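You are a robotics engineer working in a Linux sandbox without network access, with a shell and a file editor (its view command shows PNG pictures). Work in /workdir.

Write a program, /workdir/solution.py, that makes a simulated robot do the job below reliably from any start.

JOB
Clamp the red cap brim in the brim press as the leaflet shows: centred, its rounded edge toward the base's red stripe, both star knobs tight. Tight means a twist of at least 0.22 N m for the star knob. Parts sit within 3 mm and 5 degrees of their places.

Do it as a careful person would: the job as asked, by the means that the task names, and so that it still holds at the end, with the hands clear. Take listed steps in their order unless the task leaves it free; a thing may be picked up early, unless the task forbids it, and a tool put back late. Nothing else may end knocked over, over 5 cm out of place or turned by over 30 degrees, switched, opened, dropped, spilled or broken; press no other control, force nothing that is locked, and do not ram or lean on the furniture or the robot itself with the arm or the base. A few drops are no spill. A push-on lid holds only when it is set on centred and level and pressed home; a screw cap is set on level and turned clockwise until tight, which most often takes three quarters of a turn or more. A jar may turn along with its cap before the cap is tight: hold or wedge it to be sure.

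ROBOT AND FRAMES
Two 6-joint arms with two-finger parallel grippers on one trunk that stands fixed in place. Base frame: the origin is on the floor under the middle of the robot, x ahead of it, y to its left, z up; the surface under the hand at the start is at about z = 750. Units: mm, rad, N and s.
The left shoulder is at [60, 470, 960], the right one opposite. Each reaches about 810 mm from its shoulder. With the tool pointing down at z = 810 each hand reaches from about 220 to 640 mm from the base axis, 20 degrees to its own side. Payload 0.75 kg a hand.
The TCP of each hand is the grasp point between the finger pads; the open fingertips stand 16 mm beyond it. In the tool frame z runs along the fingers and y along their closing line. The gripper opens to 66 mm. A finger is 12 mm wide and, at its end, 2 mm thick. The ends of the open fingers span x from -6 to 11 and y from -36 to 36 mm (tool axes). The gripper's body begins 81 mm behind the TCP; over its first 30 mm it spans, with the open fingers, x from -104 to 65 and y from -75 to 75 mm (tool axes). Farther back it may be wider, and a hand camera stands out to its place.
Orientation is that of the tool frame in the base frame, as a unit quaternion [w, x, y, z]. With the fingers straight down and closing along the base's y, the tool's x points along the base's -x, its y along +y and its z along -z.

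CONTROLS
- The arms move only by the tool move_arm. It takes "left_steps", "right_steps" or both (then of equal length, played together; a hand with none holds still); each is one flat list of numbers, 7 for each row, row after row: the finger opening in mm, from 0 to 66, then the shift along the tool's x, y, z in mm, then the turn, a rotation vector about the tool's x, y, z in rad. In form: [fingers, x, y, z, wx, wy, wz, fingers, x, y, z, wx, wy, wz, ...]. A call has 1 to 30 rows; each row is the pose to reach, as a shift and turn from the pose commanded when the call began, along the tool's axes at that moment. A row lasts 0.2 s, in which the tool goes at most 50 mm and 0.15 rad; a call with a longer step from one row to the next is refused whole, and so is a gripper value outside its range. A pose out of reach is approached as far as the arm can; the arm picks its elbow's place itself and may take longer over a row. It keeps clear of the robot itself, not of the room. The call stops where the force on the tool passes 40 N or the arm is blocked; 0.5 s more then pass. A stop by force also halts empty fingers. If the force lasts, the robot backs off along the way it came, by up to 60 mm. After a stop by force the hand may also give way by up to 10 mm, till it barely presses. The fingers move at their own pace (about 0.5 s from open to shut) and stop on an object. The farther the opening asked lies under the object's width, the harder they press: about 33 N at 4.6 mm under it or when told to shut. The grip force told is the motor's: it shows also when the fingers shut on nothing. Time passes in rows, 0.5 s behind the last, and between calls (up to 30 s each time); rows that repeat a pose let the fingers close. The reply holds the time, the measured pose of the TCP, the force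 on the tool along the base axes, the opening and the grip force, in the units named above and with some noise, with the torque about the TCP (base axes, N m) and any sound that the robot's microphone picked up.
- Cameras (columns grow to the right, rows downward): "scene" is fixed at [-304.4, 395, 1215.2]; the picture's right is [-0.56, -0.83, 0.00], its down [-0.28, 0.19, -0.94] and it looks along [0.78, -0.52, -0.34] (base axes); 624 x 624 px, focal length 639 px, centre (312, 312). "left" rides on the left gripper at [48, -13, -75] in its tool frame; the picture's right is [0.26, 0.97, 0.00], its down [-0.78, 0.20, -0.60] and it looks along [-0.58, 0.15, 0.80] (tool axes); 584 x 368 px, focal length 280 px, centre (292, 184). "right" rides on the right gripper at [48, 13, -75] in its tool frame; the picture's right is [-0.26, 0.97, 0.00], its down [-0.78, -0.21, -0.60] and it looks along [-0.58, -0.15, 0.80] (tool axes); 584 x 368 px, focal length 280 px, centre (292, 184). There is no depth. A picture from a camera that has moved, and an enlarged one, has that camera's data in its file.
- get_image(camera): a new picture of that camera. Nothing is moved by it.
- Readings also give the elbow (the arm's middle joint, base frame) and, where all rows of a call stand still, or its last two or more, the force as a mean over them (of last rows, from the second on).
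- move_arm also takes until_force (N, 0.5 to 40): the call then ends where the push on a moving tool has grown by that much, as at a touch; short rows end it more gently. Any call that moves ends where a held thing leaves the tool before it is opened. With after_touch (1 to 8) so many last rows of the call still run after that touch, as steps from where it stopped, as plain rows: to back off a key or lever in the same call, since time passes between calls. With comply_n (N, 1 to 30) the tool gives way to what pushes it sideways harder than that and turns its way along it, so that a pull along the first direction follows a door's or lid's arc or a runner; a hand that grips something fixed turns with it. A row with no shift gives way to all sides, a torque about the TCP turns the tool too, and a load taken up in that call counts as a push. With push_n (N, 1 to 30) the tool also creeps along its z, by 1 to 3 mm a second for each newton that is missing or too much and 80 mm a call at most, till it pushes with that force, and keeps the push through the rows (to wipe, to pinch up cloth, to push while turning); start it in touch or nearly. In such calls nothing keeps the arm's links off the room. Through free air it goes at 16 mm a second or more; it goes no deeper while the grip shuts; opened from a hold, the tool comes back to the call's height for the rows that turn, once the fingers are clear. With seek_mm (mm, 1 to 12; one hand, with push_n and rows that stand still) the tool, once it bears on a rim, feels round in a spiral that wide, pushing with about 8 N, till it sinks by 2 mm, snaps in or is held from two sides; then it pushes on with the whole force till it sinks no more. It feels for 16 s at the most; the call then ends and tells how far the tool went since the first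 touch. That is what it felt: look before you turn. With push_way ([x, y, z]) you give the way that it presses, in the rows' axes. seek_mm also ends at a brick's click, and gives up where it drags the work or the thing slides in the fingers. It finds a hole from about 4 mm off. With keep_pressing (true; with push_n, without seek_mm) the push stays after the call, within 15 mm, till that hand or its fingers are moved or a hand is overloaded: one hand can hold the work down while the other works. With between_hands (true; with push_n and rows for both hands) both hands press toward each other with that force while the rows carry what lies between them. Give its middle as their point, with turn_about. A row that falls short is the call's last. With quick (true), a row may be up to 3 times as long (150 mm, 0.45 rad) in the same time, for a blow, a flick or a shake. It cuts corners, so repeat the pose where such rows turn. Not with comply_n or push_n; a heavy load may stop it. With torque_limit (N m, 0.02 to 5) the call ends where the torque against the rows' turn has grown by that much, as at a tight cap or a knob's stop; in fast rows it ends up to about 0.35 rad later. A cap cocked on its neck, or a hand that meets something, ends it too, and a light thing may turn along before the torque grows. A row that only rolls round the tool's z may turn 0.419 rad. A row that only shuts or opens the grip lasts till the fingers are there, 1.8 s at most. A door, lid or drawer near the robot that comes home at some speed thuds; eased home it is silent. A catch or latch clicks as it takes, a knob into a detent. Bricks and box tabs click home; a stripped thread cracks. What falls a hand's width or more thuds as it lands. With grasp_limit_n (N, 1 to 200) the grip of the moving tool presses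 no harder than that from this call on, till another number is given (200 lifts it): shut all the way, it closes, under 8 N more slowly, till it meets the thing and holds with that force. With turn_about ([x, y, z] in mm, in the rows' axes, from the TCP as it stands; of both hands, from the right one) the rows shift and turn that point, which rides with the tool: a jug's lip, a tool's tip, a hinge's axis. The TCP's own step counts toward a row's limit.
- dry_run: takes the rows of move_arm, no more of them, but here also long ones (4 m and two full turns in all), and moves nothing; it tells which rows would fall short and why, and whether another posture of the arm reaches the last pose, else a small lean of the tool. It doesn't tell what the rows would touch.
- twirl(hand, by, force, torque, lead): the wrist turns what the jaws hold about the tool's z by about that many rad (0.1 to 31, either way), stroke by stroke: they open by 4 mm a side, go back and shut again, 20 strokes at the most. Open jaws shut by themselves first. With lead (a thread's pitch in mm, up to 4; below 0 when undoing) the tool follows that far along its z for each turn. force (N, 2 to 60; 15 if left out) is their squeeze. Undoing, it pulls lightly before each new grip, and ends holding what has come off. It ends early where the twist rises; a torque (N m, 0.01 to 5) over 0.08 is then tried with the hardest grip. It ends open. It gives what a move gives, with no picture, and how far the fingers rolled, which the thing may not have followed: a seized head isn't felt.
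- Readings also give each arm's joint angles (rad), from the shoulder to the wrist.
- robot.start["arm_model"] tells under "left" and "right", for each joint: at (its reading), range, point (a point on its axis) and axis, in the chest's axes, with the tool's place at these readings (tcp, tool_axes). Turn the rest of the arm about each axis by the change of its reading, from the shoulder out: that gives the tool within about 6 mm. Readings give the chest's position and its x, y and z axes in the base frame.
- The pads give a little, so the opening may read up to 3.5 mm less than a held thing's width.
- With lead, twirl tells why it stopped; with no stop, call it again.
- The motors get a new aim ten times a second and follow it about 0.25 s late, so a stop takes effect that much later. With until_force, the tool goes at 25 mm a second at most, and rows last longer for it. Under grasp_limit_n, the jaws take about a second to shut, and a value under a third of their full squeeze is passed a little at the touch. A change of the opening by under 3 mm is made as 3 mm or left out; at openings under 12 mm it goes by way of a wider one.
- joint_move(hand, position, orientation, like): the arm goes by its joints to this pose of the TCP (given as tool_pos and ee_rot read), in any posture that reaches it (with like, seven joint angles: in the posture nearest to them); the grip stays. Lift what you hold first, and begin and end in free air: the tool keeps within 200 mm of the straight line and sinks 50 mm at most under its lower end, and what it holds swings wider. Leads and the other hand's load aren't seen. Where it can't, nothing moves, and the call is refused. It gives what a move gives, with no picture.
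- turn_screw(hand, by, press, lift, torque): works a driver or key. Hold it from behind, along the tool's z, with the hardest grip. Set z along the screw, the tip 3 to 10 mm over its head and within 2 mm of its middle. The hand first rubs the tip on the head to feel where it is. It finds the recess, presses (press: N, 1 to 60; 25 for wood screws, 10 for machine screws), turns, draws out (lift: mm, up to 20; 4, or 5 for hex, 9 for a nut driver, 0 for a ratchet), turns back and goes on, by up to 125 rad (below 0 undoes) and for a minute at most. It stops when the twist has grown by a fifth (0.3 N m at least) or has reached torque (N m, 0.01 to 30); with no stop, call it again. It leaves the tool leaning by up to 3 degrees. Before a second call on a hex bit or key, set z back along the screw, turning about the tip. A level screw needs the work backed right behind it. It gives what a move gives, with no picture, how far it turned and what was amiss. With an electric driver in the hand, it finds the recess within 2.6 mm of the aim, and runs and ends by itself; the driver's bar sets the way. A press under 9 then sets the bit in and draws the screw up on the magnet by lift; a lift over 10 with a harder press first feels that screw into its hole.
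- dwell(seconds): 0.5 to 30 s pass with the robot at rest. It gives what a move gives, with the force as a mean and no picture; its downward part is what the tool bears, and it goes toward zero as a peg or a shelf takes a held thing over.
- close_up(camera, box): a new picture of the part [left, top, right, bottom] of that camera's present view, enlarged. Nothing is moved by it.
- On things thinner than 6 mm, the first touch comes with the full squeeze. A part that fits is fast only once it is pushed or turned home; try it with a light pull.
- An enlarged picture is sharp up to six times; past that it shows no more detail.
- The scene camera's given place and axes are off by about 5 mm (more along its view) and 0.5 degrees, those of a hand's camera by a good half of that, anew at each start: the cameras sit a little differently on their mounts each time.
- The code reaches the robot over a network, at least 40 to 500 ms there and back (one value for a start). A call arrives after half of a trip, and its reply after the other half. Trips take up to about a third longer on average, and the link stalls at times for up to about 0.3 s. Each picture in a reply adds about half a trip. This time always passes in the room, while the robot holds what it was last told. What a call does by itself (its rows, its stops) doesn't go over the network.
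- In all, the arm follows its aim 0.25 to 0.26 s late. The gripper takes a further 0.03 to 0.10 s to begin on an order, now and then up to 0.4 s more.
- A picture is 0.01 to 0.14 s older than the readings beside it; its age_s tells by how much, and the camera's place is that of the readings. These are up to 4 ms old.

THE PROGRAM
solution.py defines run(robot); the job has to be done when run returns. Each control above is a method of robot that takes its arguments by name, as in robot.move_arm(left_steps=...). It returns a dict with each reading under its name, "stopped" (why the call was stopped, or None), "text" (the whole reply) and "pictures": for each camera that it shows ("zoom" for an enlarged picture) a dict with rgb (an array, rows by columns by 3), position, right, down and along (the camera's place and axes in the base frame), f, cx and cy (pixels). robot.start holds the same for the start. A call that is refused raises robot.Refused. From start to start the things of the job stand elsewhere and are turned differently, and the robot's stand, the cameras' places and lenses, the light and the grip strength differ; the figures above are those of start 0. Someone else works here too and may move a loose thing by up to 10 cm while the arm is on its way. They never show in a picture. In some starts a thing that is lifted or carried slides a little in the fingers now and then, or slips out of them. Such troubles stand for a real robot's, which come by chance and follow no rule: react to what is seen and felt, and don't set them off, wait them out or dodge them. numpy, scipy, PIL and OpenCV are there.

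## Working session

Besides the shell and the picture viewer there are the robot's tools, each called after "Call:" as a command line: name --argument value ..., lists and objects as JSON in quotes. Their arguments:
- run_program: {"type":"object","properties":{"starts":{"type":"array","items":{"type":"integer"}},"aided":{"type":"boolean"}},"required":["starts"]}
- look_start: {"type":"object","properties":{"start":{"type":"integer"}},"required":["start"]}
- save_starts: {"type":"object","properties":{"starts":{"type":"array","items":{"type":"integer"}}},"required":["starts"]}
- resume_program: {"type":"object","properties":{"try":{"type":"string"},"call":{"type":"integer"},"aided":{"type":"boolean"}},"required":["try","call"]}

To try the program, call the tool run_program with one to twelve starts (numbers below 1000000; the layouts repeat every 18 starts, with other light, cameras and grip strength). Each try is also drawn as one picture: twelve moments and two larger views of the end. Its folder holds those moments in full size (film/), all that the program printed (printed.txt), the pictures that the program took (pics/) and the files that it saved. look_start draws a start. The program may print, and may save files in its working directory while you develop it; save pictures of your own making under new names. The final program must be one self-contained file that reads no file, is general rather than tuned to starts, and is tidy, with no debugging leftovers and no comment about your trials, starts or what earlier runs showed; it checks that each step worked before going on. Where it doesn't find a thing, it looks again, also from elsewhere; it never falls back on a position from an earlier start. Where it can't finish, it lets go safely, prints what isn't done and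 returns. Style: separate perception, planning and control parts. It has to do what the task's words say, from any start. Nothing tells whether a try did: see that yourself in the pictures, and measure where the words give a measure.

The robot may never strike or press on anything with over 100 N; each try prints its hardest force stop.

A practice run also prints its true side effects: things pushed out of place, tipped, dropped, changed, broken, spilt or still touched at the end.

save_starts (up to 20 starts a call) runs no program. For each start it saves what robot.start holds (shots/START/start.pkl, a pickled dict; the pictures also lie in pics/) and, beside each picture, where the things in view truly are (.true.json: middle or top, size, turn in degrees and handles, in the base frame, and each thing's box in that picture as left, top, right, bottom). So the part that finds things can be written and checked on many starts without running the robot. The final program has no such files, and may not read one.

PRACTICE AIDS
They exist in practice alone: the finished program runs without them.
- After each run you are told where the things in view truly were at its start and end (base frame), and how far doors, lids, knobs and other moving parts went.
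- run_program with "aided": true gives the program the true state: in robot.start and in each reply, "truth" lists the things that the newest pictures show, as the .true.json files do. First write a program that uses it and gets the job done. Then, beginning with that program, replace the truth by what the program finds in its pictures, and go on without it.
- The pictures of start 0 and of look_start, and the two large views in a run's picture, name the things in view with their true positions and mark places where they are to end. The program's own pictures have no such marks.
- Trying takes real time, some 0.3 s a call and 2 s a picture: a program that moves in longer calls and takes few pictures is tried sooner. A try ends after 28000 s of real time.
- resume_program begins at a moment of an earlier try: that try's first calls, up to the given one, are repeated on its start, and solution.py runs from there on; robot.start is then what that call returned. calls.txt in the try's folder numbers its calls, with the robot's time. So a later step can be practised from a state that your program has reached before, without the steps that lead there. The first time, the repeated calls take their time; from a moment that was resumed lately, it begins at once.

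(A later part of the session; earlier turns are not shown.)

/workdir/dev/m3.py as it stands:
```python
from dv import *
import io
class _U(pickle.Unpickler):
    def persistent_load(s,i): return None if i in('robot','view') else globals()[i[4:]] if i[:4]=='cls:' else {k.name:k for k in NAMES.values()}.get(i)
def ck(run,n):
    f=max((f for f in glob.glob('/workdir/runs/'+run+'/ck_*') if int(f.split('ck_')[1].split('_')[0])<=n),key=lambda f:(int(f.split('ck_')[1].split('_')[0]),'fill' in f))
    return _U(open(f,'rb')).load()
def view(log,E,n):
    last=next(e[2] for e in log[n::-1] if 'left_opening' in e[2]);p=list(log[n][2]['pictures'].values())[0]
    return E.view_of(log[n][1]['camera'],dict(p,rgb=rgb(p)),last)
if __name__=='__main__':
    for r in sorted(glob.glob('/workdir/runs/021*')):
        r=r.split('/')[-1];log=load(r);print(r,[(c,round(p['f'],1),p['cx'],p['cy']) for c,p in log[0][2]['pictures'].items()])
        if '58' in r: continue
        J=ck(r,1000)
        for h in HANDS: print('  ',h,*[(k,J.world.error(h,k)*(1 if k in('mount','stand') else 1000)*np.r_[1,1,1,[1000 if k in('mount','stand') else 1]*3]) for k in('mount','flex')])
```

View /workdir/runs/035_start284/film.png

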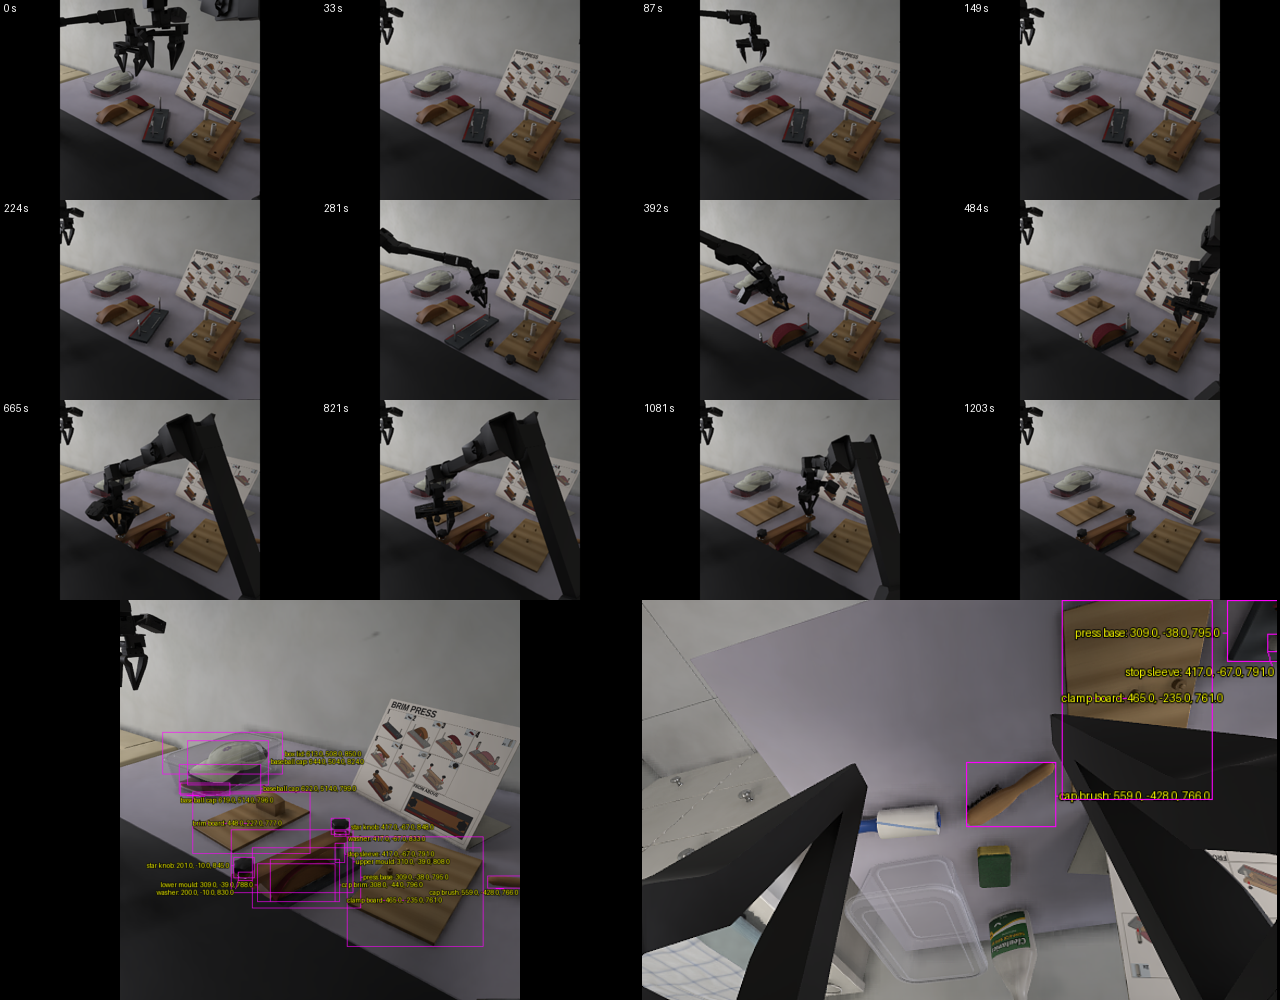

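```bash
cd /workdir; cat dev/sheet.py; ls runs/035_start284/pics | grep png | wc -l; ls runs/035_start284/pics | grep png | tr '\n' ' ' | cut -c1-2600; head -5 runs/035_start284/calls.txt | cut -c1-200; grep -n "edge" src/*.py | cut -c1-190
```

```text
import sys,glob,cv2,json,numpy as np
run=glob.glob('/workdir/runs/'+sys.argv[1])[0];a,b,st=map(int,sys.argv[2:5])
box=list(map(int,sys.argv[5].split(','))) if len(sys.argv)>5 else [0,0,584,368]
sc=float(sys.argv[6]) if len(sys.argv)>6 else .75
fs=[f for f in sorted(glob.glob(run+'/pics/*.png')) if a<=int(f.split('/')[-1].split('_')[0])<=b][::st]
ims=[]
for f in fs:
    im=cv2.imread(f)[box[1]:box[3],box[0]:box[2]].astype('f');im=(255*(im/np.quantile(im,.99)).clip(0,1)**.8).astype('uint8')
    im=cv2.resize(im,None,fx=sc,fy=sc,interpolation=cv2.INTER_CUBIC);cv2.putText(im,f.split('/')[-1][:-4],(4,14),0,.5,(0,255,255));ims.append(im)
    j=json.load(open(f[:-3]+'json'));print(f.split('/')[-1],np.round(j.get('position',j.get('pos',0)),1))
n=max(1,1400//ims[0].shape[1]);ims+=[0*ims[0]]*(-len(ims)%n)
cv2.imwrite('/workdir/v/a.png',np.vstack([np.hstack(ims[i:i+n]) for i in range(0,len(ims),n)]))
154
000_left.png 000_right.png 000_scene.png 003_scene.png 005_left.png 008_left.png 012_left.png 014_left.png 018_right.png 021_right.png 025_right.png 027_right.png 030_right.png 032_right.png 035_right.png 037_right.png 041_left.png 044_left.png 046_left.png 050_left.png 055_right.png 057_right.png 060_right.png 063_right.png 065_right.png 068_right.png 070_right.png 084_right.png 086_right.png 090_right.png 094_left.png 096_left.png 111_left.png 113_left.png 116_left.png 118_left.png 121_left.png 134_left.png 136_left.png 140_left.png 142_left.png 145_left.png 149_left.png 151_left.png 153_left.png 157_left.png 159_left.png 161_left.png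 165_left.png 168_left.png 170_left.png 173_left.png 175_left.png 179_left.png 182_right.png 184_right.png 189_right.png 191_right.png 193_right.png 195_right.png 199_right.png 202_right.png 204_right.png 208_right.png 210_right.png 212_right.png 214_right.png 217_right.png 219_right.png 223_right.png 225_right.png 227_right.png 229_right.png 232_right.png 236_right.png 238_right.png 240_right.png 242_right.png 244_right.png 247_right.png 249_right.png 253_right.png 255_right.png 257_right.png 259_right.png 261_right.png 266_right.png 268_right.png 270_right.png 272_right.png 275_right.png 277_right.png 279_right.png 284_right.png 286_right.png 288_right.png 290_right.png 293_right.png 295_right.png 297_right.png 302_right.png 304_right.png 306_right.png 314_right.png 318_right.png 320_right.png 327_right.png 336_right.png 344_right.png 352_right.png 361_right.png 369_right.png 377_right.png 385_right.png 400_right.png 402_right.png 406_right.png 408_right.png 412_right.png 414_right.png 416_right.png 421_right.png 423_right.png 427_right.png 429_right.png 431_right.png 435_right.png 437_right.png 439_right.png 442_right.png 444_right.png 446_right.png 453_right.png 456_right.png 458_right.png 460_right.png 469_right.png 471_right.png 473_right.png 475_right.png 477_right.png 484_right.png 493_right.png 501_right.png 508_right.png 516_right.png 523_right.png 531_right.png 540_right.png 553_right.png 555_right.png 557_right.png 559_right.png 561_right.png 
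1 1.9 s joint_move
2 3.9 s joint_move
3 4.3 s get_image
4 8.6 s move_arm
5 8.9 s get_image
src/20_shapes.py:37:        self.edges, self.edge_faces = sides[order[::2]][bent], pairs[bent]
src/20_shapes.py:106:    """A curved shell; the rounded edge is toward -y and the section at x = 0 is centred."""
src/20_shapes.py:112:    def edge(y, radius):
src/20_shapes.py:115:    return Mesh(np.stack([edge(front, 95.3), edge(back, 95.3), edge(back, 97.7), edge(front, 97.7)], 1))
src/25_kinds.py:42:    plain: object = everywhere           # tells where the mesh's edges show plainly in pictures
src/25_kinds.py:43:    leans: bool = False                  # may lie aslant over the edge of a board
src/25_kinds.py:87:    """The stripe outshines the plate's edge beside it, and the rails' tops outshine their feet."""
src/30_vision.py:82:    def edge_map(self, level):
src/30_vision.py:83:        """Per pixel, how distinct an edge is, as a vector at twice the angle of its normal."""
src/30_vision.py:98:    def edges_near(self, pixels, normals, reach):
src/30_vision.py:99:        """How far along each normal the likeliest edge lies, and how distinct it is (0 to 1)."""
src/30_vision.py:157:    """Points along those edges of a thing at pose T that a camera would see."""
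src/30_vision.py:163:        first, second = facing[mesh.edge_faces].T
src/30_vision.py:165:        start, end = np.moveaxis(mesh.vertices[mesh.edges[chosen]], 1, 0)
src/30_vision.py:174:        outward = mesh.normals[mesh.edge_faces[chosen][on]].sum(1)
src/30_vision.py:196:        """For each of many poses, how well the points lie on edges across their normals where the colours end."""
src/30_vision.py:199:        terms = [(self.view.edge_map(level), np.c_[x * x - y * y, 2 * x * y])]
src/30_vision.py:213:    match: float = 0.0     # the share of them that lie on an edge
src/30_vision.py:214:    detail: float = 0.0    # that share among the points of the inner edges
src/30_vision.py:228:    """The best pose that the covariance allows: by the rim and these colours, or without any by all edges."""
src/30_vision.py:256:    """Fit a thing's edges to the pictures, from a guess with this covariance of twist."""
src/30_vision.py:268:            miss, clear = outline.view.edges_near(outline.pixels, outline.normals, reach * slack)
src/30_vision.py:276:            on_edge = (clear > 0) & (np.abs(miss) < 0.9 * slack)
src/30_vision.py:277:            counts += np.sum([outline.rim, ~outline.rim, outline.rim & on_edge, ~outline.rim & on_edge], 1)
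src/35_world.py:14:    plainness: float = 1.0   # how well its edges show in this light
src/40_eyes.py:21:        self.edge = STAND_FRONT   # where the table begins
src/40_eyes.py:159:        clear = points[..., 0] > self.edge
src/40_eyes.py:204:        """The fitted poses, each after its score for edges and colours; a glimpse of a few points counts less."""
src/40_eyes.py:287:    def find_edge(self, views):
src/40_eyes.py:288:        """The table's near edge: the line along y on which the pictures agree in showing a step in tone."""
src/40_eyes.py:301:            self.edge = grid.point(profile.argmax(), 0)[0]
src/40_eyes.py:346:        self.find_edge(views)
src/40_eyes.py:377:        self.known[:TABLE_GRID.index(np.array([self.edge, 0]))[0]] = False
src/50_planning.py:8:    """Points along the fingers' long edges and faces."""
src/50_planning.py:12:    edges = [(back, inner), (front, inner), (back, outer), (front, outer), ((back + front) / 2, outer)]
src/50_planning.py:14:                      for i, opening in enumerate(openings) for x, y in edges for side in (1, -1)])
src/50_planning.py:30:    def __init__(self, world, known, edge, without=None):
src/50_planning.py:38:        cluttered = ~known & ((x < STAND_FRONT) | (x > edge + 16))
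src/65_skills.py:25:        return Terrain(self.world, self.eyes.known, self.eyes.edge, without)
src/65_skills.py:333:        """Take a mould that has fallen over, set it on an edge past its balance, and let it tip."""
```

```bash
cd /workdir; sed -n 283,390p src/40_eyes.py; python dev/sheet.py 035_start284 553 561 1 0,0,584,368 1.15
```

```text
        for size in (20, 8):
            T = fit(LEAFLET, sights, T, spread_of(LEAFLET, T, size, 0.2, 0.001, size / 200)).pose
        self.world.add(LEAFLET, T, spread_of(LEAFLET, T, 5, 0.2, 0.001, 0.03))

    def find_edge(self, views):
        """The table's near edge: the line along y on which the pictures agree in showing a step in tone."""
        nearest = min(carry(thing.local, thing.kind.mesh.vertices)[:, 0].min() for thing in self.world.things)
        grid = Grid((STAND_FRONT, -400), (max(nearest, STAND_FRONT) + 12, 400), 2)
        steps, seen = np.zeros((2,) + grid.shape)
        for sight in map(self.sight, views):
            free = sight.view.free * sight.view.uncovered(sight.solids)
            free = grid.sample(sight, cv2.erode(free, disc(4)).astype(np.float32), TABLE)
            tones = np.dstack([grid.sample(sight, tone, TABLE) for tone in cv2.split(sight.view.tones * TONE)])
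            step = norm(cv2.blur(slopes(tones)[1], (9, 1))) / sight.view.faint
            steps += free * ndimage.maximum_filter1d(step ** 2 / (step ** 2 + 1), 3, 0)
            seen += free
        profile = steps.sum(1) / (seen.sum(1) + 300)
        if profile.max() > 0.45:
            self.edge = grid.point(profile.argmax(), 0)[0]

    def home(self, kind):
        """Where a kind of thing is first looked for: at its board, and the base between the boards."""
        brim, clamp = (self.world.all(board)[0].local[:3, 3] for board in (BRIM_BOARD, CLAMP_BOARD))
        return (brim + clamp) / 2 if kind is BASE else brim if kind in (LOWER, BRIM) else clamp

    def find(self, kinds, views, doubt):
        """Add what is missing of these kinds, and calibrate; where two claim one place, the likelier has it."""
        world = self.world
        kinds = [kind for kind in kinds if world.missing(kind)]
        found = [(score, kind, T) for kind in kinds
                 for score, T in self.candidates(kind, views, area_round(self.home(kind), 270), world.missing(kind))]
        for score, kind, T in sorted(found, key=lambda entry: -entry[0]):
            if score > kind.sure_score and world.missing(kind) and self.distinct(kind, [(score, T)]):
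                world.add(kind, *found_at(kind, T))
        if kinds:
            self.calibrate(views, doubt)

    def calibrate(self, views, doubt):
        """Fit all known things in all views, then solve for everything together."""
        sightings = self.fingers + [(view, thing, self.measure(view, thing, doubt))
                                    for view in views for thing in self.world.things]
        self.world.adjust([entry for entry in sightings if entry[2].good], np.geomspace(doubt, 1, 5))

    def find_landmarks(self, views):
        """Set up the cameras and find the boards. Gives whether both were found."""
        self.fingers = []
        for hand in HANDS:
            self.fingers += max((self.finger_sightings(view) for view in views if view.camera == hand),
                                key=lambda sightings: sum(found.match for *_, found in sightings))
        self.world.adjust(self.fingers, (1, 1))
        for _ in range(2):
            for view in views:
                self.prepare(view)
            self.balance(views)
        return self.find_boards(views)

    def find_all(self, views):
        """Calibrate on the large things, then find the small ones."""
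        for doubt in (8, 5):
            self.calibrate(views, doubt)
        self.find((BASE, BRIM), views, 3)
        self.find((LOWER, UPPER), views, 3)
        self.find_leaflet(views)
        self.find_edge(views)
        self.find((KNOB, SLEEVE, WASHER), views, 2)
        self.find((BASE, BRIM, LOWER, UPPER), views, 3)
        self.find((KNOB, SLEEVE, WASHER), views, 2)
        self.turn_boards()
        self.chart(views)

    def turn_boards(self):
        """A board looks the same after half a turn; what it offers shows where its holders are."""
        for board_kind, kind in ((BRIM_BOARD, BRIM), (CLAMP_BOARD, WASHER)):
            for board in self.world.all(board_kind):
                holders = np.array(board_kind.holders)[:, 3:]
                places = [(inv(board.local) @ thing.local)[:2, 3] for thing in self.world.all(kind)]
                places = np.reshape(places, (-1, 1, 2))
                if norm(places + holders).min(initial=99) < norm(places - holders).min(initial=99):
                    self.world.redefine(board, turn_z(HALF))

    def chart(self, views):
        """Mark as known the cells that show bare table, and those under and close to known things."""
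        seen, bare = np.zeros((2,) + TABLE_GRID.shape)
        for view in views:
            sight = self.sight(view)
            free = view.free * view.uncovered(sight.solids)
            tint = (hues(view.rgb) - view.table) @ np.array(TABLE_TINTS).T
            seen += TABLE_GRID.sample(sight, free.astype(np.float32), TABLE)
            bare += TABLE_GRID.sample(sight, (free * (norm(tint) < 1)).astype(np.float32), TABLE)
        covered = np.zeros(TABLE_GRID.shape, np.uint8)
        for thing in self.world.things:
            covered[TABLE_GRID.index(carry(self.world.pose(thing), thing.kind.cloud))] = 1
        known = cv2.dilate(covered, disc(7)) | ((bare > 0.5 * seen) & (seen > 0.5))
        self.known |= cv2.morphologyEx(known, cv2.MORPH_CLOSE, disc(6)) > 0
        self.known[:TABLE_GRID.index(np.array([self.edge, 0]))[0]] = False


def pushed(thing):
    """The covariance of twist of a thing that may have been pushed a little over the table."""
    return spread_of(thing.kind, thing.local, 5, 0.2, 0.001, min(4 / thing.kind.mesh.radius, 0.3))


def found_at(kind, T):
    """The pose and covariance with which a thing that was just found enters the estimate."""
    if kind is BASE:
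        T = kind.resting(0, heading(T[:3, 0]), *T[:2, 3], TABLE)
        return T, spread_of(kind, T, 4, 0.2, 0.001, 0.03)
    return T, spread_of(kind, T, 3, 3, 0.08 if kind.leans else 0.03, 0.05 + 1 / kind.mesh.radius)
553_right.png [ 294.9 -116.9 1003.5]
555_right.png [ 328.8   14.  1014.1]
557_right.png [ 397.9 -109.  1014.6]
559_right.png [ 225.9  -16.1 1001.4]
561_right.png [ 307.7  -66.8 1000.1]
```

View /workdir/v/a.png

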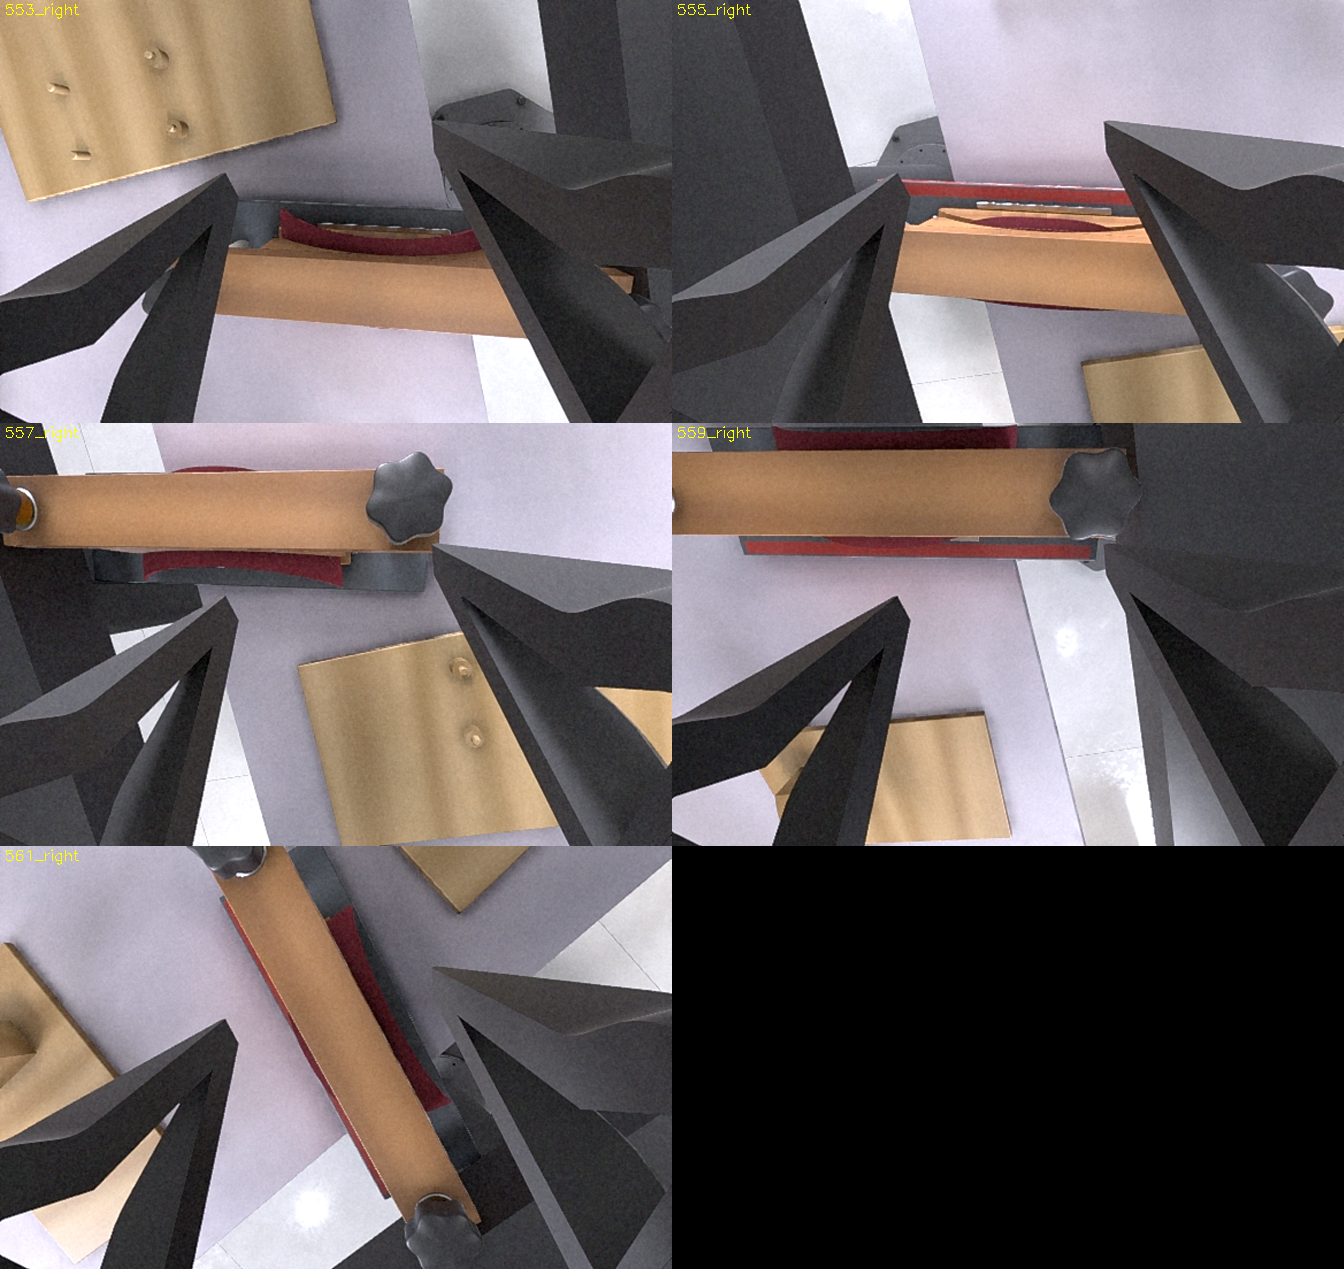

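```bash
cd /workdir; cat runs/035_start284/pics/005_left.json; echo; cat dev/old.py | head -40; cat dev/edge.py | head -50; cat dev/rp.py | head -60; sed -n 1,140p runs/035_start284/calls.txt | awk '{printf "%s:%s:%s ", $1,$2,$4}' | cut -c1-2500
```

```text
{"position": [281.6, 38.0, 1093.6], "right": [-0.2488, 0.9664, 0.0656], "down": [0.8992, 0.2053, 0.3864], "along": [0.3599, 0.155, -0.92], "f": 279.6, "cx": 292.0, "cy": 184.0, "age_s": 0.02}
"""pictures of a run without log, read with the calibration of a logged run at the same start"""
import json
from rp import *
def old_view(eyes,run,name,opening):
    cam=name.split('_')[1];p=json.load(open('/workdir/runs/%s/pics/%s.json'%(run,name)));p['rgb']=cv2.imread('/workdir/runs/%s/pics/%s.png'%(run,name))[...,::-1]
    w=eyes.world;j=dict(w.last_joints);j[cam]=w.arms[cam].solve(camera_pose(p)@inv(w.mounts[cam]));w.follow(j)
    v=View(cam,p,j,{h:opening for h in HANDS});eyes.prepare(v);return v
def overlay(eyes,v):
    im=(255*(v.rgb/np.quantile(v.rgb,.99)).clip(0,1)**.8).astype('uint8');S=3;im=cv2.resize(im,None,fx=S,fy=S,interpolation=cv2.INTER_CUBIC)
    for t in eyes.world.things:
        T=eyes.world.pose(t,v.joints)
        if not v.may_show(t.kind.mesh,inv(eyes.world.camera(v))@T) or t.kind is LEAFLET: continue
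        o=Outline(t.kind,T,eyes.sight(v,t),900);ok=v.is_free(o.pixels)
        for (x,y),r in zip((o.pixels[ok]+.5)*S,o.rim[ok]): cv2.circle(im,(int(x),int(y)),1,(0,255,0) if r else (0,255,255),-1)
    return im[...,::-1]
from m3 import *
ims=[]
for r in ['023_start61','023_start63','023_start64','023_start66']:
    log=load(r);p=log[0][2]['pictures']['scene'];im=rgb(p);im=(255*(im/np.quantile(im,.95)).clip(0,1)**.7).astype('uint8');C=inv(camera_pose(p))
    for x,z,c in[(100,833,(255,0,0)),(150,833,(255,255,0)),(150,750,(0,255,0)),(200,750,(0,255,255)),(250,750,(0,128,255))]:
        P=carry(C,np.c_[np.full(60,x),np.linspace(-700,400,60),np.full(60,z)]);P=P[:,:2]/P[:,2:]*p['f']+[p['cx'],p['cy']]
        for u,v in P: cv2.circle(im,(int(u),int(v)),1,c,-1)
    ims.append(im[200:])
save(ims)
"""replay(run, until): the job as it stood when call `until` was about to be made (logged replies, from the last checkpoint)"""
from dv import *
import sol
KINDS={k.name:k for k in (BASE,BRIM_BOARD,CLAMP_BOARD,LEAFLET,LOWER,UPPER,BRIM,SLEEVE,WASHER,KNOB)}
class Halt(BaseException): pass
class Replay:
    class Refused(Exception): pass
    def __init__(s,log,i,until): s.log,s.i,s.until=log,i,until;s.start=s.reply(0)
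    def reply(s,i):
        r=dict(s.log[i][2]);r['pictures']={c:dict(p,rgb=rgb(p)) for c,p in r['pictures'].items()};return r
    def __getattr__(s,n):
        def f(**k):
            s.i+=1
            if s.i>=s.until or s.i>=len(s.log): raise Halt
            if s.log[s.i][0]!=n: print('DIVERGED at',s.i,n,s.log[s.i][0]);raise Halt
            if 'refused' in s.log[s.i][2]: raise s.Refused(s.log[s.i][2]['refused'])
            return s.reply(s.i)
        return f
_look=Eyes.look
def look(s,c):
    v=_look(s,c);v.n=s.link.robot.i;VIEWS[v.n]=v;return v
Eyes.look=look;VIEWS={}
def checkpoint(run,n,until=10**6):
    run=glob.glob('/workdir/runs/'+run)[0];log=load(run)
    cks={int(f.split('ck_')[1].split('_')[0]):f for f in sorted(glob.glob(run+'/ck_*'),reverse=True)};k=max([k for k in cks if k<=n],default=0)
    robot=Replay(log,k,until)
    if not k: return Job(robot),''
    class U(pickle.Unpickler):
        def persistent_load(s,i): return robot if i=='robot' else getattr(sol,i[4:]) if i[:4]=='cls:' else KINDS.get(i)
    return U(open(cks[k],'rb')).load(),cks[k]
def replay(run,until,n=None):
    job,f=checkpoint(run,until-1 if n is None else n,until)
    if f: job.survey=lambda:None
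    if f and 'place_base' not in f:
        first=[True];pb=job.place_base
        job.place_base=lambda:(first.pop() if first else pb())
    try: job.work()
    except (Halt,Trouble): pass
    return job
def fit_picture(eyes,v,t,scale=2):
    """matched rim points green, unmatched red"""
    f=eyes.measure(v,t);o=Outline(t.kind,f.pose,Sight(v,np.eye(4),eyes.sight(v,t).solids),700);o.keep(v.is_free(o.pixels));o.place(f.pose)
    slack=max(1,.25*np.median(o.scale));miss,clear=v.edges_near(o.pixels,o.normals,slack)
    im=cv2.resize((255*(v.rgb/np.quantile(v.rgb,.98)).clip(0,1)**.8).astype('uint8'),None,fx=scale,fy=scale,interpolation=cv2.INTER_CUBIC)
    for p,r,m,c in zip((o.pixels+.5)*scale,o.rim,miss,clear):
        if r: cv2.circle(im,(int(p[0]),int(p[1])),1,(255,0,0) if c==0 else (0,255,0) if abs(m)<.9*slack else (255,255,0) if m>0 else (0,120,255),-1)
    print(t.kind.name,f.points,round(f.match,2),'faint',v.faint);return im
1:1.9:joint_move 2:3.9:joint_move 3:4.3:get_image 4:8.6:move_arm 5:8.9:get_image 6:13.8:move_arm 7:14.1:get_image 8:18.7:move_arm 9:22.7:move_arm 10:23.0:get_image 11:26.2:move_arm 12:26.5:get_image 13:32.9:move_arm 14:36.3:move_arm 15:36.6:get_image 16:41.3:move_arm 17:41.6:get_image 18:46.2:move_arm 19:50.6:move_arm 20:50.9:get_image 21:54.1:move_arm 22:54.4:get_image 23:61.3:move_arm 24:61.7:get_image 25:65.6:move_arm 26:65.9:get_image 27:71.5:move_arm 28:71.8:get_image 29:75.0:move_arm 30:75.3:get_image 31:80.2:move_arm 32:83.9:move_arm 33:84.2:get_image 34:86.8:move_arm 35:87.1:get_image 36:90.4:move_arm 37:90.7:get_image 38:96.0:move_arm 39:100.9:move_arm 40:101.2:get_image 41:135.8:move_arm 42:138.3:move_arm 43:138.7:get_image 44:142.0:move_arm 45:142.3:get_image 46:148.6:move_arm 47:148.9:get_image 48:160.2:move_arm 49:160.6:get_image 50:163.2:move_arm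 51:163.5:get_image 52:175.6:move_arm 53:175.9:get_image 54:178.8:move_arm 55:179.1:get_image 56:182.0:move_arm 57:183.7:move_arm 58:185.5:move_arm 59:187.3:move_arm 60:188.7:move_arm 61:190.1:move_arm 62:191.6:move_arm 63:193.2:move_arm 64:194.4:move_arm 65:196.8:move_arm 66:200.6:move_arm 67:201.0:get_image 68:205.0:move_arm 69:205.3:get_image 70:210.3:move_arm 71:214.9:move_arm 72:215.2:get_image 73:224.1:move_arm 74:228.1:move_arm 75:228.4:get_image 76:231.5:move_arm 77:231.8:get_image 78:234.5:move_arm 79:236.2:move_arm 80:238.2:move_arm 81:240.0:move_arm 82:241.9:move_arm 83:243.5:move_arm 84:244.9:move_arm 85:246.6:move_arm 86:248.2:move_arm 87:249.4:move_arm 88:251.7:move_arm 89:256.0:move_arm 90:256.3:get_image 91:261.9:move_arm 92:262.2:get_image 93:266.1:move_arm 94:266.4:get_image 95:277.5:move_arm 96:277.8:get_image 97:281.0:move_arm 98:281.3:get_image 99:284.2:move_arm 100:285.8:move_arm 101:287.8:move_arm 102:289.9:move_arm 103:291.9:move_arm 104:293.3:move_arm 105:295.1:move_arm 106:296.5:move_arm 107:297.8:move_arm 108:300.0:move_arm 109:305.2:move_arm 110:305.5:get_image 111:307.7:move_arm 112:308.1:get_image 113:312.6:move_arm 114:316.8:move_arm 115:317.1:get_image 116:328.0:move_arm 117:328.3:get_image 118:330.9:move_arm 119:331.3:get_image 120:333.7:move_arm 121:335.3:move_arm 122:337.4:move_arm 123:337.6:get_image 124:341.9:move_arm 125:342.2:get_image 126:346.0:move_arm 127:346.3:get_image 128:348.3:move_arm 129:350.3:move_arm 130:350.6:get_image 131:355.9:move_arm 132:356.2:get_image 133:359.1:move_arm 134:359.4:get_image 135:361.9:move_arm 136:364.3:move_arm 137:366.4:move_arm
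```

```bash
cd /workdir; python dev/sheet.py 035_start284 5 37 1 0,0,584,368 0.59 | wc -l
```

```text
12
```

View /workdir/v/a.png

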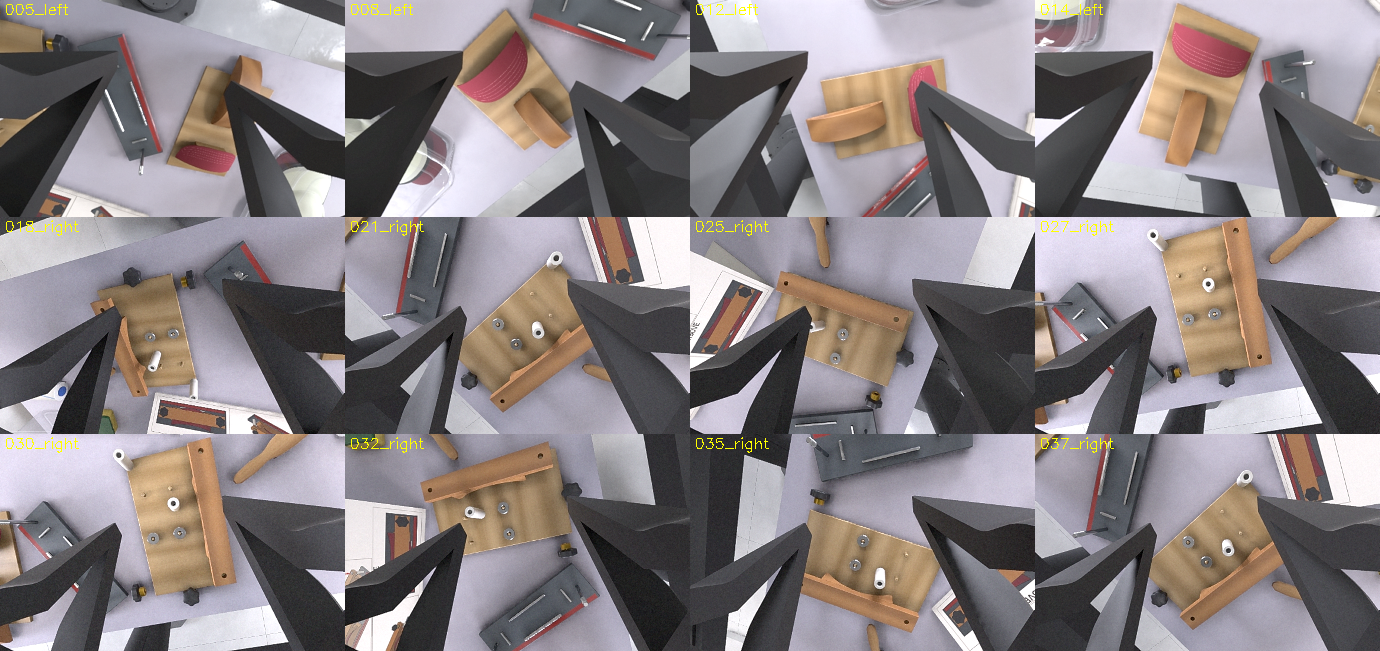

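Call:
save_starts --starts '[262,273,274,275,276,278,279,282,283,284,234,235,241,244,245,249,250,251,254,260]'

```text
shots/262: start.pkl, pics/000_scene.true.json, pics/000_right.true.json, pics/000_left.true.json
shots/273: start.pkl, pics/000_scene.true.json, pics/000_right.true.json, pics/000_left.true.json
shots/274: start.pkl, pics/000_scene.true.json, pics/000_right.true.json, pics/000_left.true.json
shots/275: start.pkl, pics/000_scene.true.json, pics/000_right.true.json, pics/000_left.true.json
shots/276: start.pkl, pics/000_scene.true.json, pics/000_right.true.json, pics/000_left.true.json
shots/278: start.pkl, pics/000_scene.true.json, pics/000_right.true.json, pics/000_left.true.json
shots/279: start.pkl, pics/000_scene.true.json, pics/000_right.true.json, pics/000_left.true.json
shots/282: start.pkl, pics/000_scene.true.json, pics/000_right.true.json, pics/000_left.true.json
shots/283: start.pkl, pics/000_scene.true.json, pics/000_right.true.json, pics/000_left.true.json
shots/284: start.pkl, pics/000_scene.true.json, pics/000_right.true.json, pics/000_left.true.json
shots/234: start.pkl, pics/000_scene.true.json, pics/000_right.true.json, pics/000_left.true.json
shots/235: start.pkl, pics/000_scene.true.json, pics/000_right.true.json, pics/000_left.true.json
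shots/241: start.pkl, pics/000_scene.true.json, pics/000_right.true.json, pics/000_left.true.json
shots/244: start.pkl, pics/000_scene.true.json, pics/000_right.true.json, pics/000_left.true.json
shots/245: start.pkl, pics/000_scene.true.json, pics/000_right.true.json, pics/000_left.true.json
shots/249: start.pkl, pics/000_scene.true.json, pics/000_right.true.json, pics/000_left.true.json
shots/250: start.pkl, pics/000_scene.true.json, pics/000_right.true.json, pics/000_left.true.json
shots/251: start.pkl, pics/000_scene.true.json, pics/000_right.true.json, pics/000_left.true.json
shots/254: start.pkl, pics/000_scene.true.json, pics/000_right.true.json, pics/000_left.true.json
shots/260: start.pkl, pics/000_scene.true.json, pics/000_right.true.json, pics/000_left.true.json
```

```bash
cd /workdir; sed -n 1,135p src/40_eyes.py; cat dev/dv.py; sed -n 1,100p src/30_vision.py
```

```text
# ======================================================================================
# Perception: looking, tracking and finding
# ======================================================================================

WORK_AREA = ((STAND_FRONT, -520), (770, 560))
TABLE_GRID = Grid((0, -700), (1000, 760), 2)


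def area_round(point, radius):
    return np.clip([point[:2] - radius, point[:2] + radius], *WORK_AREA)


class Eyes:
    """Takes pictures and keeps the world's estimate in step with them."""

    def __init__(self, link, world):
        self.link, self.world = link, world
        self.tables, self.fingers = {}, []
        self.known = np.zeros(TABLE_GRID.shape, bool)
        self.edge = STAND_FRONT   # where the table begins

    def look(self, camera):
        return self.view_of(camera, self.link.call("get_image", camera=camera)["pictures"][camera], self.link.reply)

    def view_of(self, camera, picture, reply):
        arms = self.world.arms
        joints = {hand: arms[hand].read(reply) for hand in HANDS}
        if camera in HANDS:
            exact = arms[camera].solve(camera_pose(picture) @ inv(self.world.mounts[camera]))
            if np.abs(exact - joints[camera]).max() < 0.02:
                joints[camera] = exact
        view = View(camera, picture, joints, {hand: reply[hand + "_opening"] for hand in HANDS})
        self.prepare(view)
        return view

    def prepare(self, view):
        """Mask the camera's own fingers and set its white balance."""
        view.table = self.tables.get(view.camera, view.table)
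        if view.camera in HANDS:
            back = inv(self.world.mount(view.camera))
            view.mask([(hull, back @ shift(y=side * view.openings[view.camera] / 2))
                       for side, hull in FINGER_HULLS.items()])

    def sight(self, view, without=None):
        """What may hide a thing in this view: the other things, the other grippers and the robot's stand."""
        world = self.world
        camera = world.camera(view)
        solids = [(thing.kind.mesh, world.pose(thing, view.joints))
                  for thing in world.things if thing is not without] + [(STAND, shift())]
        for hand in sorted(set(HANDS) - {view.camera}):
            tool = world.pose(hand, view.joints)
            solids += [(GRIPPER_BODY, tool)] + [(hull, tool @ shift(y=side * view.openings[hand] / 2))
                                                for side, hull in FINGER_HULLS.items()]
        return Sight(view, camera, [(mesh, inv(camera) @ T) for mesh, T in solids])

    # ---- things whose place is about known

    def measure(self, view, thing, doubt=0.0):
        """Fit a thing where it is expected; doubt widens the search by so many times the slack."""
        world = self.world
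        T, slope = world.relative(view, thing)
        if not view.may_show(thing.kind.mesh, T):
            return Fit(T)
        solids = self.sight(view, thing).solids if thing.slot else []
        spread = 1.5 * slope @ world.cov @ slope.T + doubt ** 2 * world.slack_in(slope) + world.SIGHTING_ERROR
        sights = [Sight(view, np.eye(4), solids)]
        found = fit(thing.kind, sights, T, spread)
        if found.match < 0.85 and thing.slot and thing.parent in HANDS:   # bright and dark faces mislead the search
            found = max(found, fit(thing.kind, sights, T, spread, by_colour=False), key=lambda other: other.merit)
        return replace(found, enough=found.enough * thing.plainness)

    def remeasure(self, view, thing, moved, found, spread, enough):
        """A fit that allows for `moved` lying off by this covariance, if it matches well enough."""
        before = self.world.cov.copy()
        self.world.loosen(moved, spread)
        wider = self.measure(view, thing)
        if wider.points >= 20 and wider.match > enough:
            return wider
        self.world.cov = before
        return found

    def refit(self, view, thing, moved, found, limit):
        """A better fit than one under the limit, if `moved` was pushed; a long thing may also be off lengthwise."""
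        if found.match < limit:
            found = self.remeasure(view, thing, moved, found, pushed(moved), max(found.match + 0.15, 0.7))
        if found.match < 0.92 and found.points >= 40 and thing.kind in RIGID:
            lengthwise = np.diag(np.square([5.0, 0, 0, 0, 0, 0]))
            found = self.remeasure(view, thing, moved, found, lengthwise, max(found.match + 0.07, 0.8))
        return found

    def track_press(self, view, base, doubted, limit):
        """The press moves as one, so it is placed by the long part of it that fits best. Gives that part's fit."""
        fits = {part: self.measure(view, part) for part in self.world.things
                if part is base or (part.parent is base and part.kind in RIGID and part not in doubted)}
        for part in sorted(fits, key=lambda part: -fits[part].match * min(fits[part].points, 80)):
            if fits[part].points >= 20 and (found := self.refit(view, part, base, fits[part], limit)).good:
                self.world.absorb(view, part, found)
                return {part: found}
        return {}

    def digest(self, view, focus=None, without=None):
        """Update all that a picture shows, the press first. Gives the fit of each thing in view."""
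        base, press = next(iter(self.world.all(BASE)), None), {}
        if base is not None and base is not without:
            press = self.track_press(view, base, (focus, without), 0.8 if base is focus else 0.6)
        seen = dict(press)
        for thing in sorted(self.world.things, key=lambda thing: -thing.kind.mesh.radius):
            if thing in seen or (without and without in (thing, thing.parent)):
                continue
            found = self.measure(view, thing)
            if found.points < 20 or (thing is base and press and not found.good):
                continue
            if thing is not base and (thing is focus or thing.kind is BRIM or thing.parent is not base):
                loose = thing.parent not in HANDS and found.points >= 40
                found = self.refit(view, thing, thing, found, 0.8 if thing is focus else 0.5 * loose)
            seen[thing] = found
            if found.good:
                self.world.absorb(view, thing, found)
        return seen

    def finger_sightings(self, view):
        """The fingertips tell how the camera sits on its hand."""
        view.mask(())
        fingers = [Thing(kind, view.camera, shift(y=side * view.openings[view.camera] / 2))
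                   for side, kind in FINGERS.items()]
        return [(view, finger, self.measure(view, finger)) for finger in fingers]

    # ---- things whose place is not known

    def floors_under(self, points):
        """The heights of the table, the boards and the base's plate under these points."""
        heights = np.full(len(points), TABLE)
        for thing in self.world.things:
            if thing.kind in (BRIM_BOARD, CLAMP_BOARD, BASE):
"""dev helpers"""
from sol import *
import pickle,glob,json,os,sys,time
np.set_printoptions(precision=2,suppress=True,linewidth=220)
def load(run):
    run=run if run[0]=='/' else '/workdir/runs/'+run
    log=pickle.load(open(run+'/log.pkl','rb'))
    fs=sorted([f for f in glob.glob(run+'/pics/*.png') if not f.split('/')[-1].startswith('000_')],key=lambda f:int(f.split('/')[-1].split('_')[0]))
    k=0
    for c,p in log[0][2]['pictures'].items(): p['file']=run+f'/pics/000_{c}.png'
    for e in log[1:]:
        for c,p in e[2]['pictures'].items(): p['file']=fs[k]; k+=1
    return log
def rgb(p): return cv2.imread(p['file'])[:,:,::-1].copy()
def save(ims,out='a',cols=2):
    h=max(i.shape[0] for i in ims);w=max(i.shape[1] for i in ims);M=np.zeros((h*((len(ims)+cols-1)//cols),w*cols,3),'uint8')
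    for k,i in enumerate(ims): M[k//cols*h:k//cols*h+i.shape[0],k%cols*w:k%cols*w+i.shape[1]]=i
    cv2.imwrite(f'/workdir/v/{out}.png',M[:,:,::-1])
NAMES={'press base':BASE,'brim board':BRIM_BOARD,'clamp board':CLAMP_BOARD,'lower mould':LOWER,'upper mould':UPPER,'cap brim':BRIM,'stop sleeve':SLEEVE,'washer':WASHER,'star knob':KNOB,'brim press leaflet':LEAFLET}
SURVEYS=[f'009_start{i}' for i in range(18,27)]+[f'010_start{i}' for i in range(27,36)]
def truth_of(log):
    out=[]
    for e in log:
        for t in e[2].get('truth',[]):
            if 'yaw' in t and not any(o['name']==t['name'] and norm(np.subtract(o['centre'],t['centre']))<15 for o in out): out.append(t)
    return out
def truth_pose(t):
    k=NAMES[t['name']];yaw=np.radians(t['yaw'])+{BRIM_BOARD:np.pi/2,CLAMP_BOARD:np.pi/2,KNOB:np.pi/6}.get(k,0)
    if t['tilt'] not in(0,180): return None
    return k.resting(np.radians(t['tilt']),yaw,*t['centre'][:2],t['foot_top_z'][0])
def views_of(log,eyes):
    last=log[0][2];out=[]
    for i,e in enumerate(log):
        r=e[2]
        if 'left_opening' in r: last=r
        if i and e[0] in('get_image','close_up'):
            p=list(r['pictures'].values())[0];v=eyes.view_of(e[1]['camera'],dict(p,rgb=rgb(p)),last);v.i=i;v.file=p['file'];out.append(v)
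    return out
def overlay(eyes,v,scale=1,gain=1.5,things=None):
    im=cv2.resize(np.clip(v.rgb*gain,0,255).astype('uint8'),None,fx=scale,fy=scale,interpolation=cv2.INTER_CUBIC)
    for t in things or eyes.world.things:
        o=Outline(t.kind,eyes.world.pose(t,v.joints),eyes.sight(v,t),1500)
        ok=v.is_free(o.pixels)
        for (x,y),r in zip((o.pixels[ok]+.5)*scale,o.rim[ok]): im[int(y),int(x)]=(0,255,0) if r else (0,255,255)
    return im

# ======================================================================================
# Perception: pictures
# ======================================================================================

OPPONENT = np.array([[1 / 3, 1 / 3, 1 / 3], [1.2, -1.2, 0], [0.6, 0.6, -1.2]], np.float32)
TONE = np.float32(0.001)


class View:
    """A picture, with the readings of both arms when it was taken."""

    def __init__(self, camera, picture, joints, openings):
        self.camera, self.joints, self.openings = camera, joints, openings
        self.rgb = np.asarray(picture["rgb"])
        self.f = picture["f"]
        self.centre = np.array([picture["cx"], picture["cy"]]) - 0.5
        self.size = np.array(self.rgb.shape[1::-1])
        self.table = np.zeros(3)
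        self.mask(())

    def project(self, points):
        return points[..., :2] / np.maximum(points[..., 2:], 1) * self.f + self.centre

    def may_show(self, mesh, T):
        """Whether a solid at this pose in the camera's axes is in or near the picture."""
        points = carry(T, mesh.vertices)
        pixels = self.project(points[points[:, 2] > 15])
        return len(pixels) > 0 and (pixels.max(0) > 0).all() and (pixels.min(0) < self.size).all()

    def uncovered(self, solids):
        """The pixels off the border that none of these (mesh, pose in the camera's axes) cover."""
        free = np.ones(self.rgb.shape[:2], np.uint8)
        for mesh, T in solids:
            corners = carry(T, mesh.vertices)[mesh.faces]
            for triangle in self.project(corners[corners[..., 2].min(1) > 1]):
                cv2.fillConvexPoly(free, np.round(triangle).astype(np.int32), 0)
        return cv2.erode(free, np.ones((5, 5), np.uint8), borderValue=0)

    def mask(self, solids):
        self.free, self.maps = self.uncovered(solids), {}

    def index(self, pixels, level=0):
        """Flat indices of the nearest pixels in the picture shrunk by `level` halvings."""
        width, height = self.size >> level
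        spot = ((pixels + 0.5) * ((width, height) / self.size)).astype(np.int32)
        return np.clip(spot[..., 1], 0, height - 1) * width + np.clip(spot[..., 0], 0, width - 1)

    def is_free(self, pixels):
        return self.free.ravel()[self.index(pixels)] > 0

    def shows(self, points, near):
        """How well the picture shows these points in the camera's axes; best up to the distance `near`."""
        return self.is_free(self.project(points)) * np.minimum(1, (near / norm(points)) ** 3)

    def shrunk(self, image, level):
        return cv2.resize(image, tuple(self.size >> level), interpolation=cv2.INTER_AREA)

    @cached_property
    def tones(self):
        """Brightness and two colour differences, with about the same grain at all levels; in units of TONE."""
        tones = cv2.GaussianBlur(np.sqrt(self.rgb.astype(np.float32) + 4) @ OPPONENT.T, (0, 0), 0.6)
        return np.round(tones / TONE).astype(np.int16)

    @cached_property
    def faint(self):
        """The step in tone that just stands out from the grain."""
        return max(0.15, 2.5 * TONE * np.median(norm(self.tones[::4, 2::4] - self.tones[::4, :-2:4])))

    def share(self, colours):
        """How likely (0 to 255) each pixel shows one of these materials."""
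        if "materials" not in self.maps:
            self.maps["materials"] = materials(self.rgb, self.table)
        return sum(self.maps["materials"][name] for name in colours)

    def packed(self, field, level):
        """A field of vectors up to length 1 as bytes; zero where the picture is masked."""
        free = self.shrunk(self.free.astype(np.float32), level) > 0.99
        free = cv2.erode(free.astype(np.uint8), np.ones((3, 3), np.uint8), borderValue=0)
        return (np.round(field.clip(-1, 1) * 127) * free[..., None]).astype(np.int8).reshape(-1, 2)

    def edge_map(self, level):
        """Per pixel, how distinct an edge is, as a vector at twice the angle of its normal."""
        if level not in self.maps:
            gx, gy = slopes(self.shrunk(self.tones * TONE, level))
            xx, yy, xy = (gx * gx).sum(2), (gy * gy).sum(2), (gx * gy).sum(2)
            self.maps[level] = self.packed(np.dstack([xx - yy, 2 * xy]) / (xx + yy + 0.5 ** 2)[..., None], level)
        return self.maps[level]

    def fade_map(self, colours, level):
        """Per pixel, the way in which these colours fade out. Only the latest colours' maps are kept."""
        maps = self.maps.get("fades", {}).get(colours, {})
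        self.maps["fades"] = {colours: maps}
        if level not in maps:
            maps[level] = self.packed(np.dstack(slopes(self.shrunk(self.share(colours), level))) / -255, level)
        return maps[level]

    def edges_near(self, pixels, normals, reach):
        """How far along each normal the likeliest edge lies, and how distinct it is (0 to 1)."""
        half = int(np.ceil(2.5 * reach)) + 2
```

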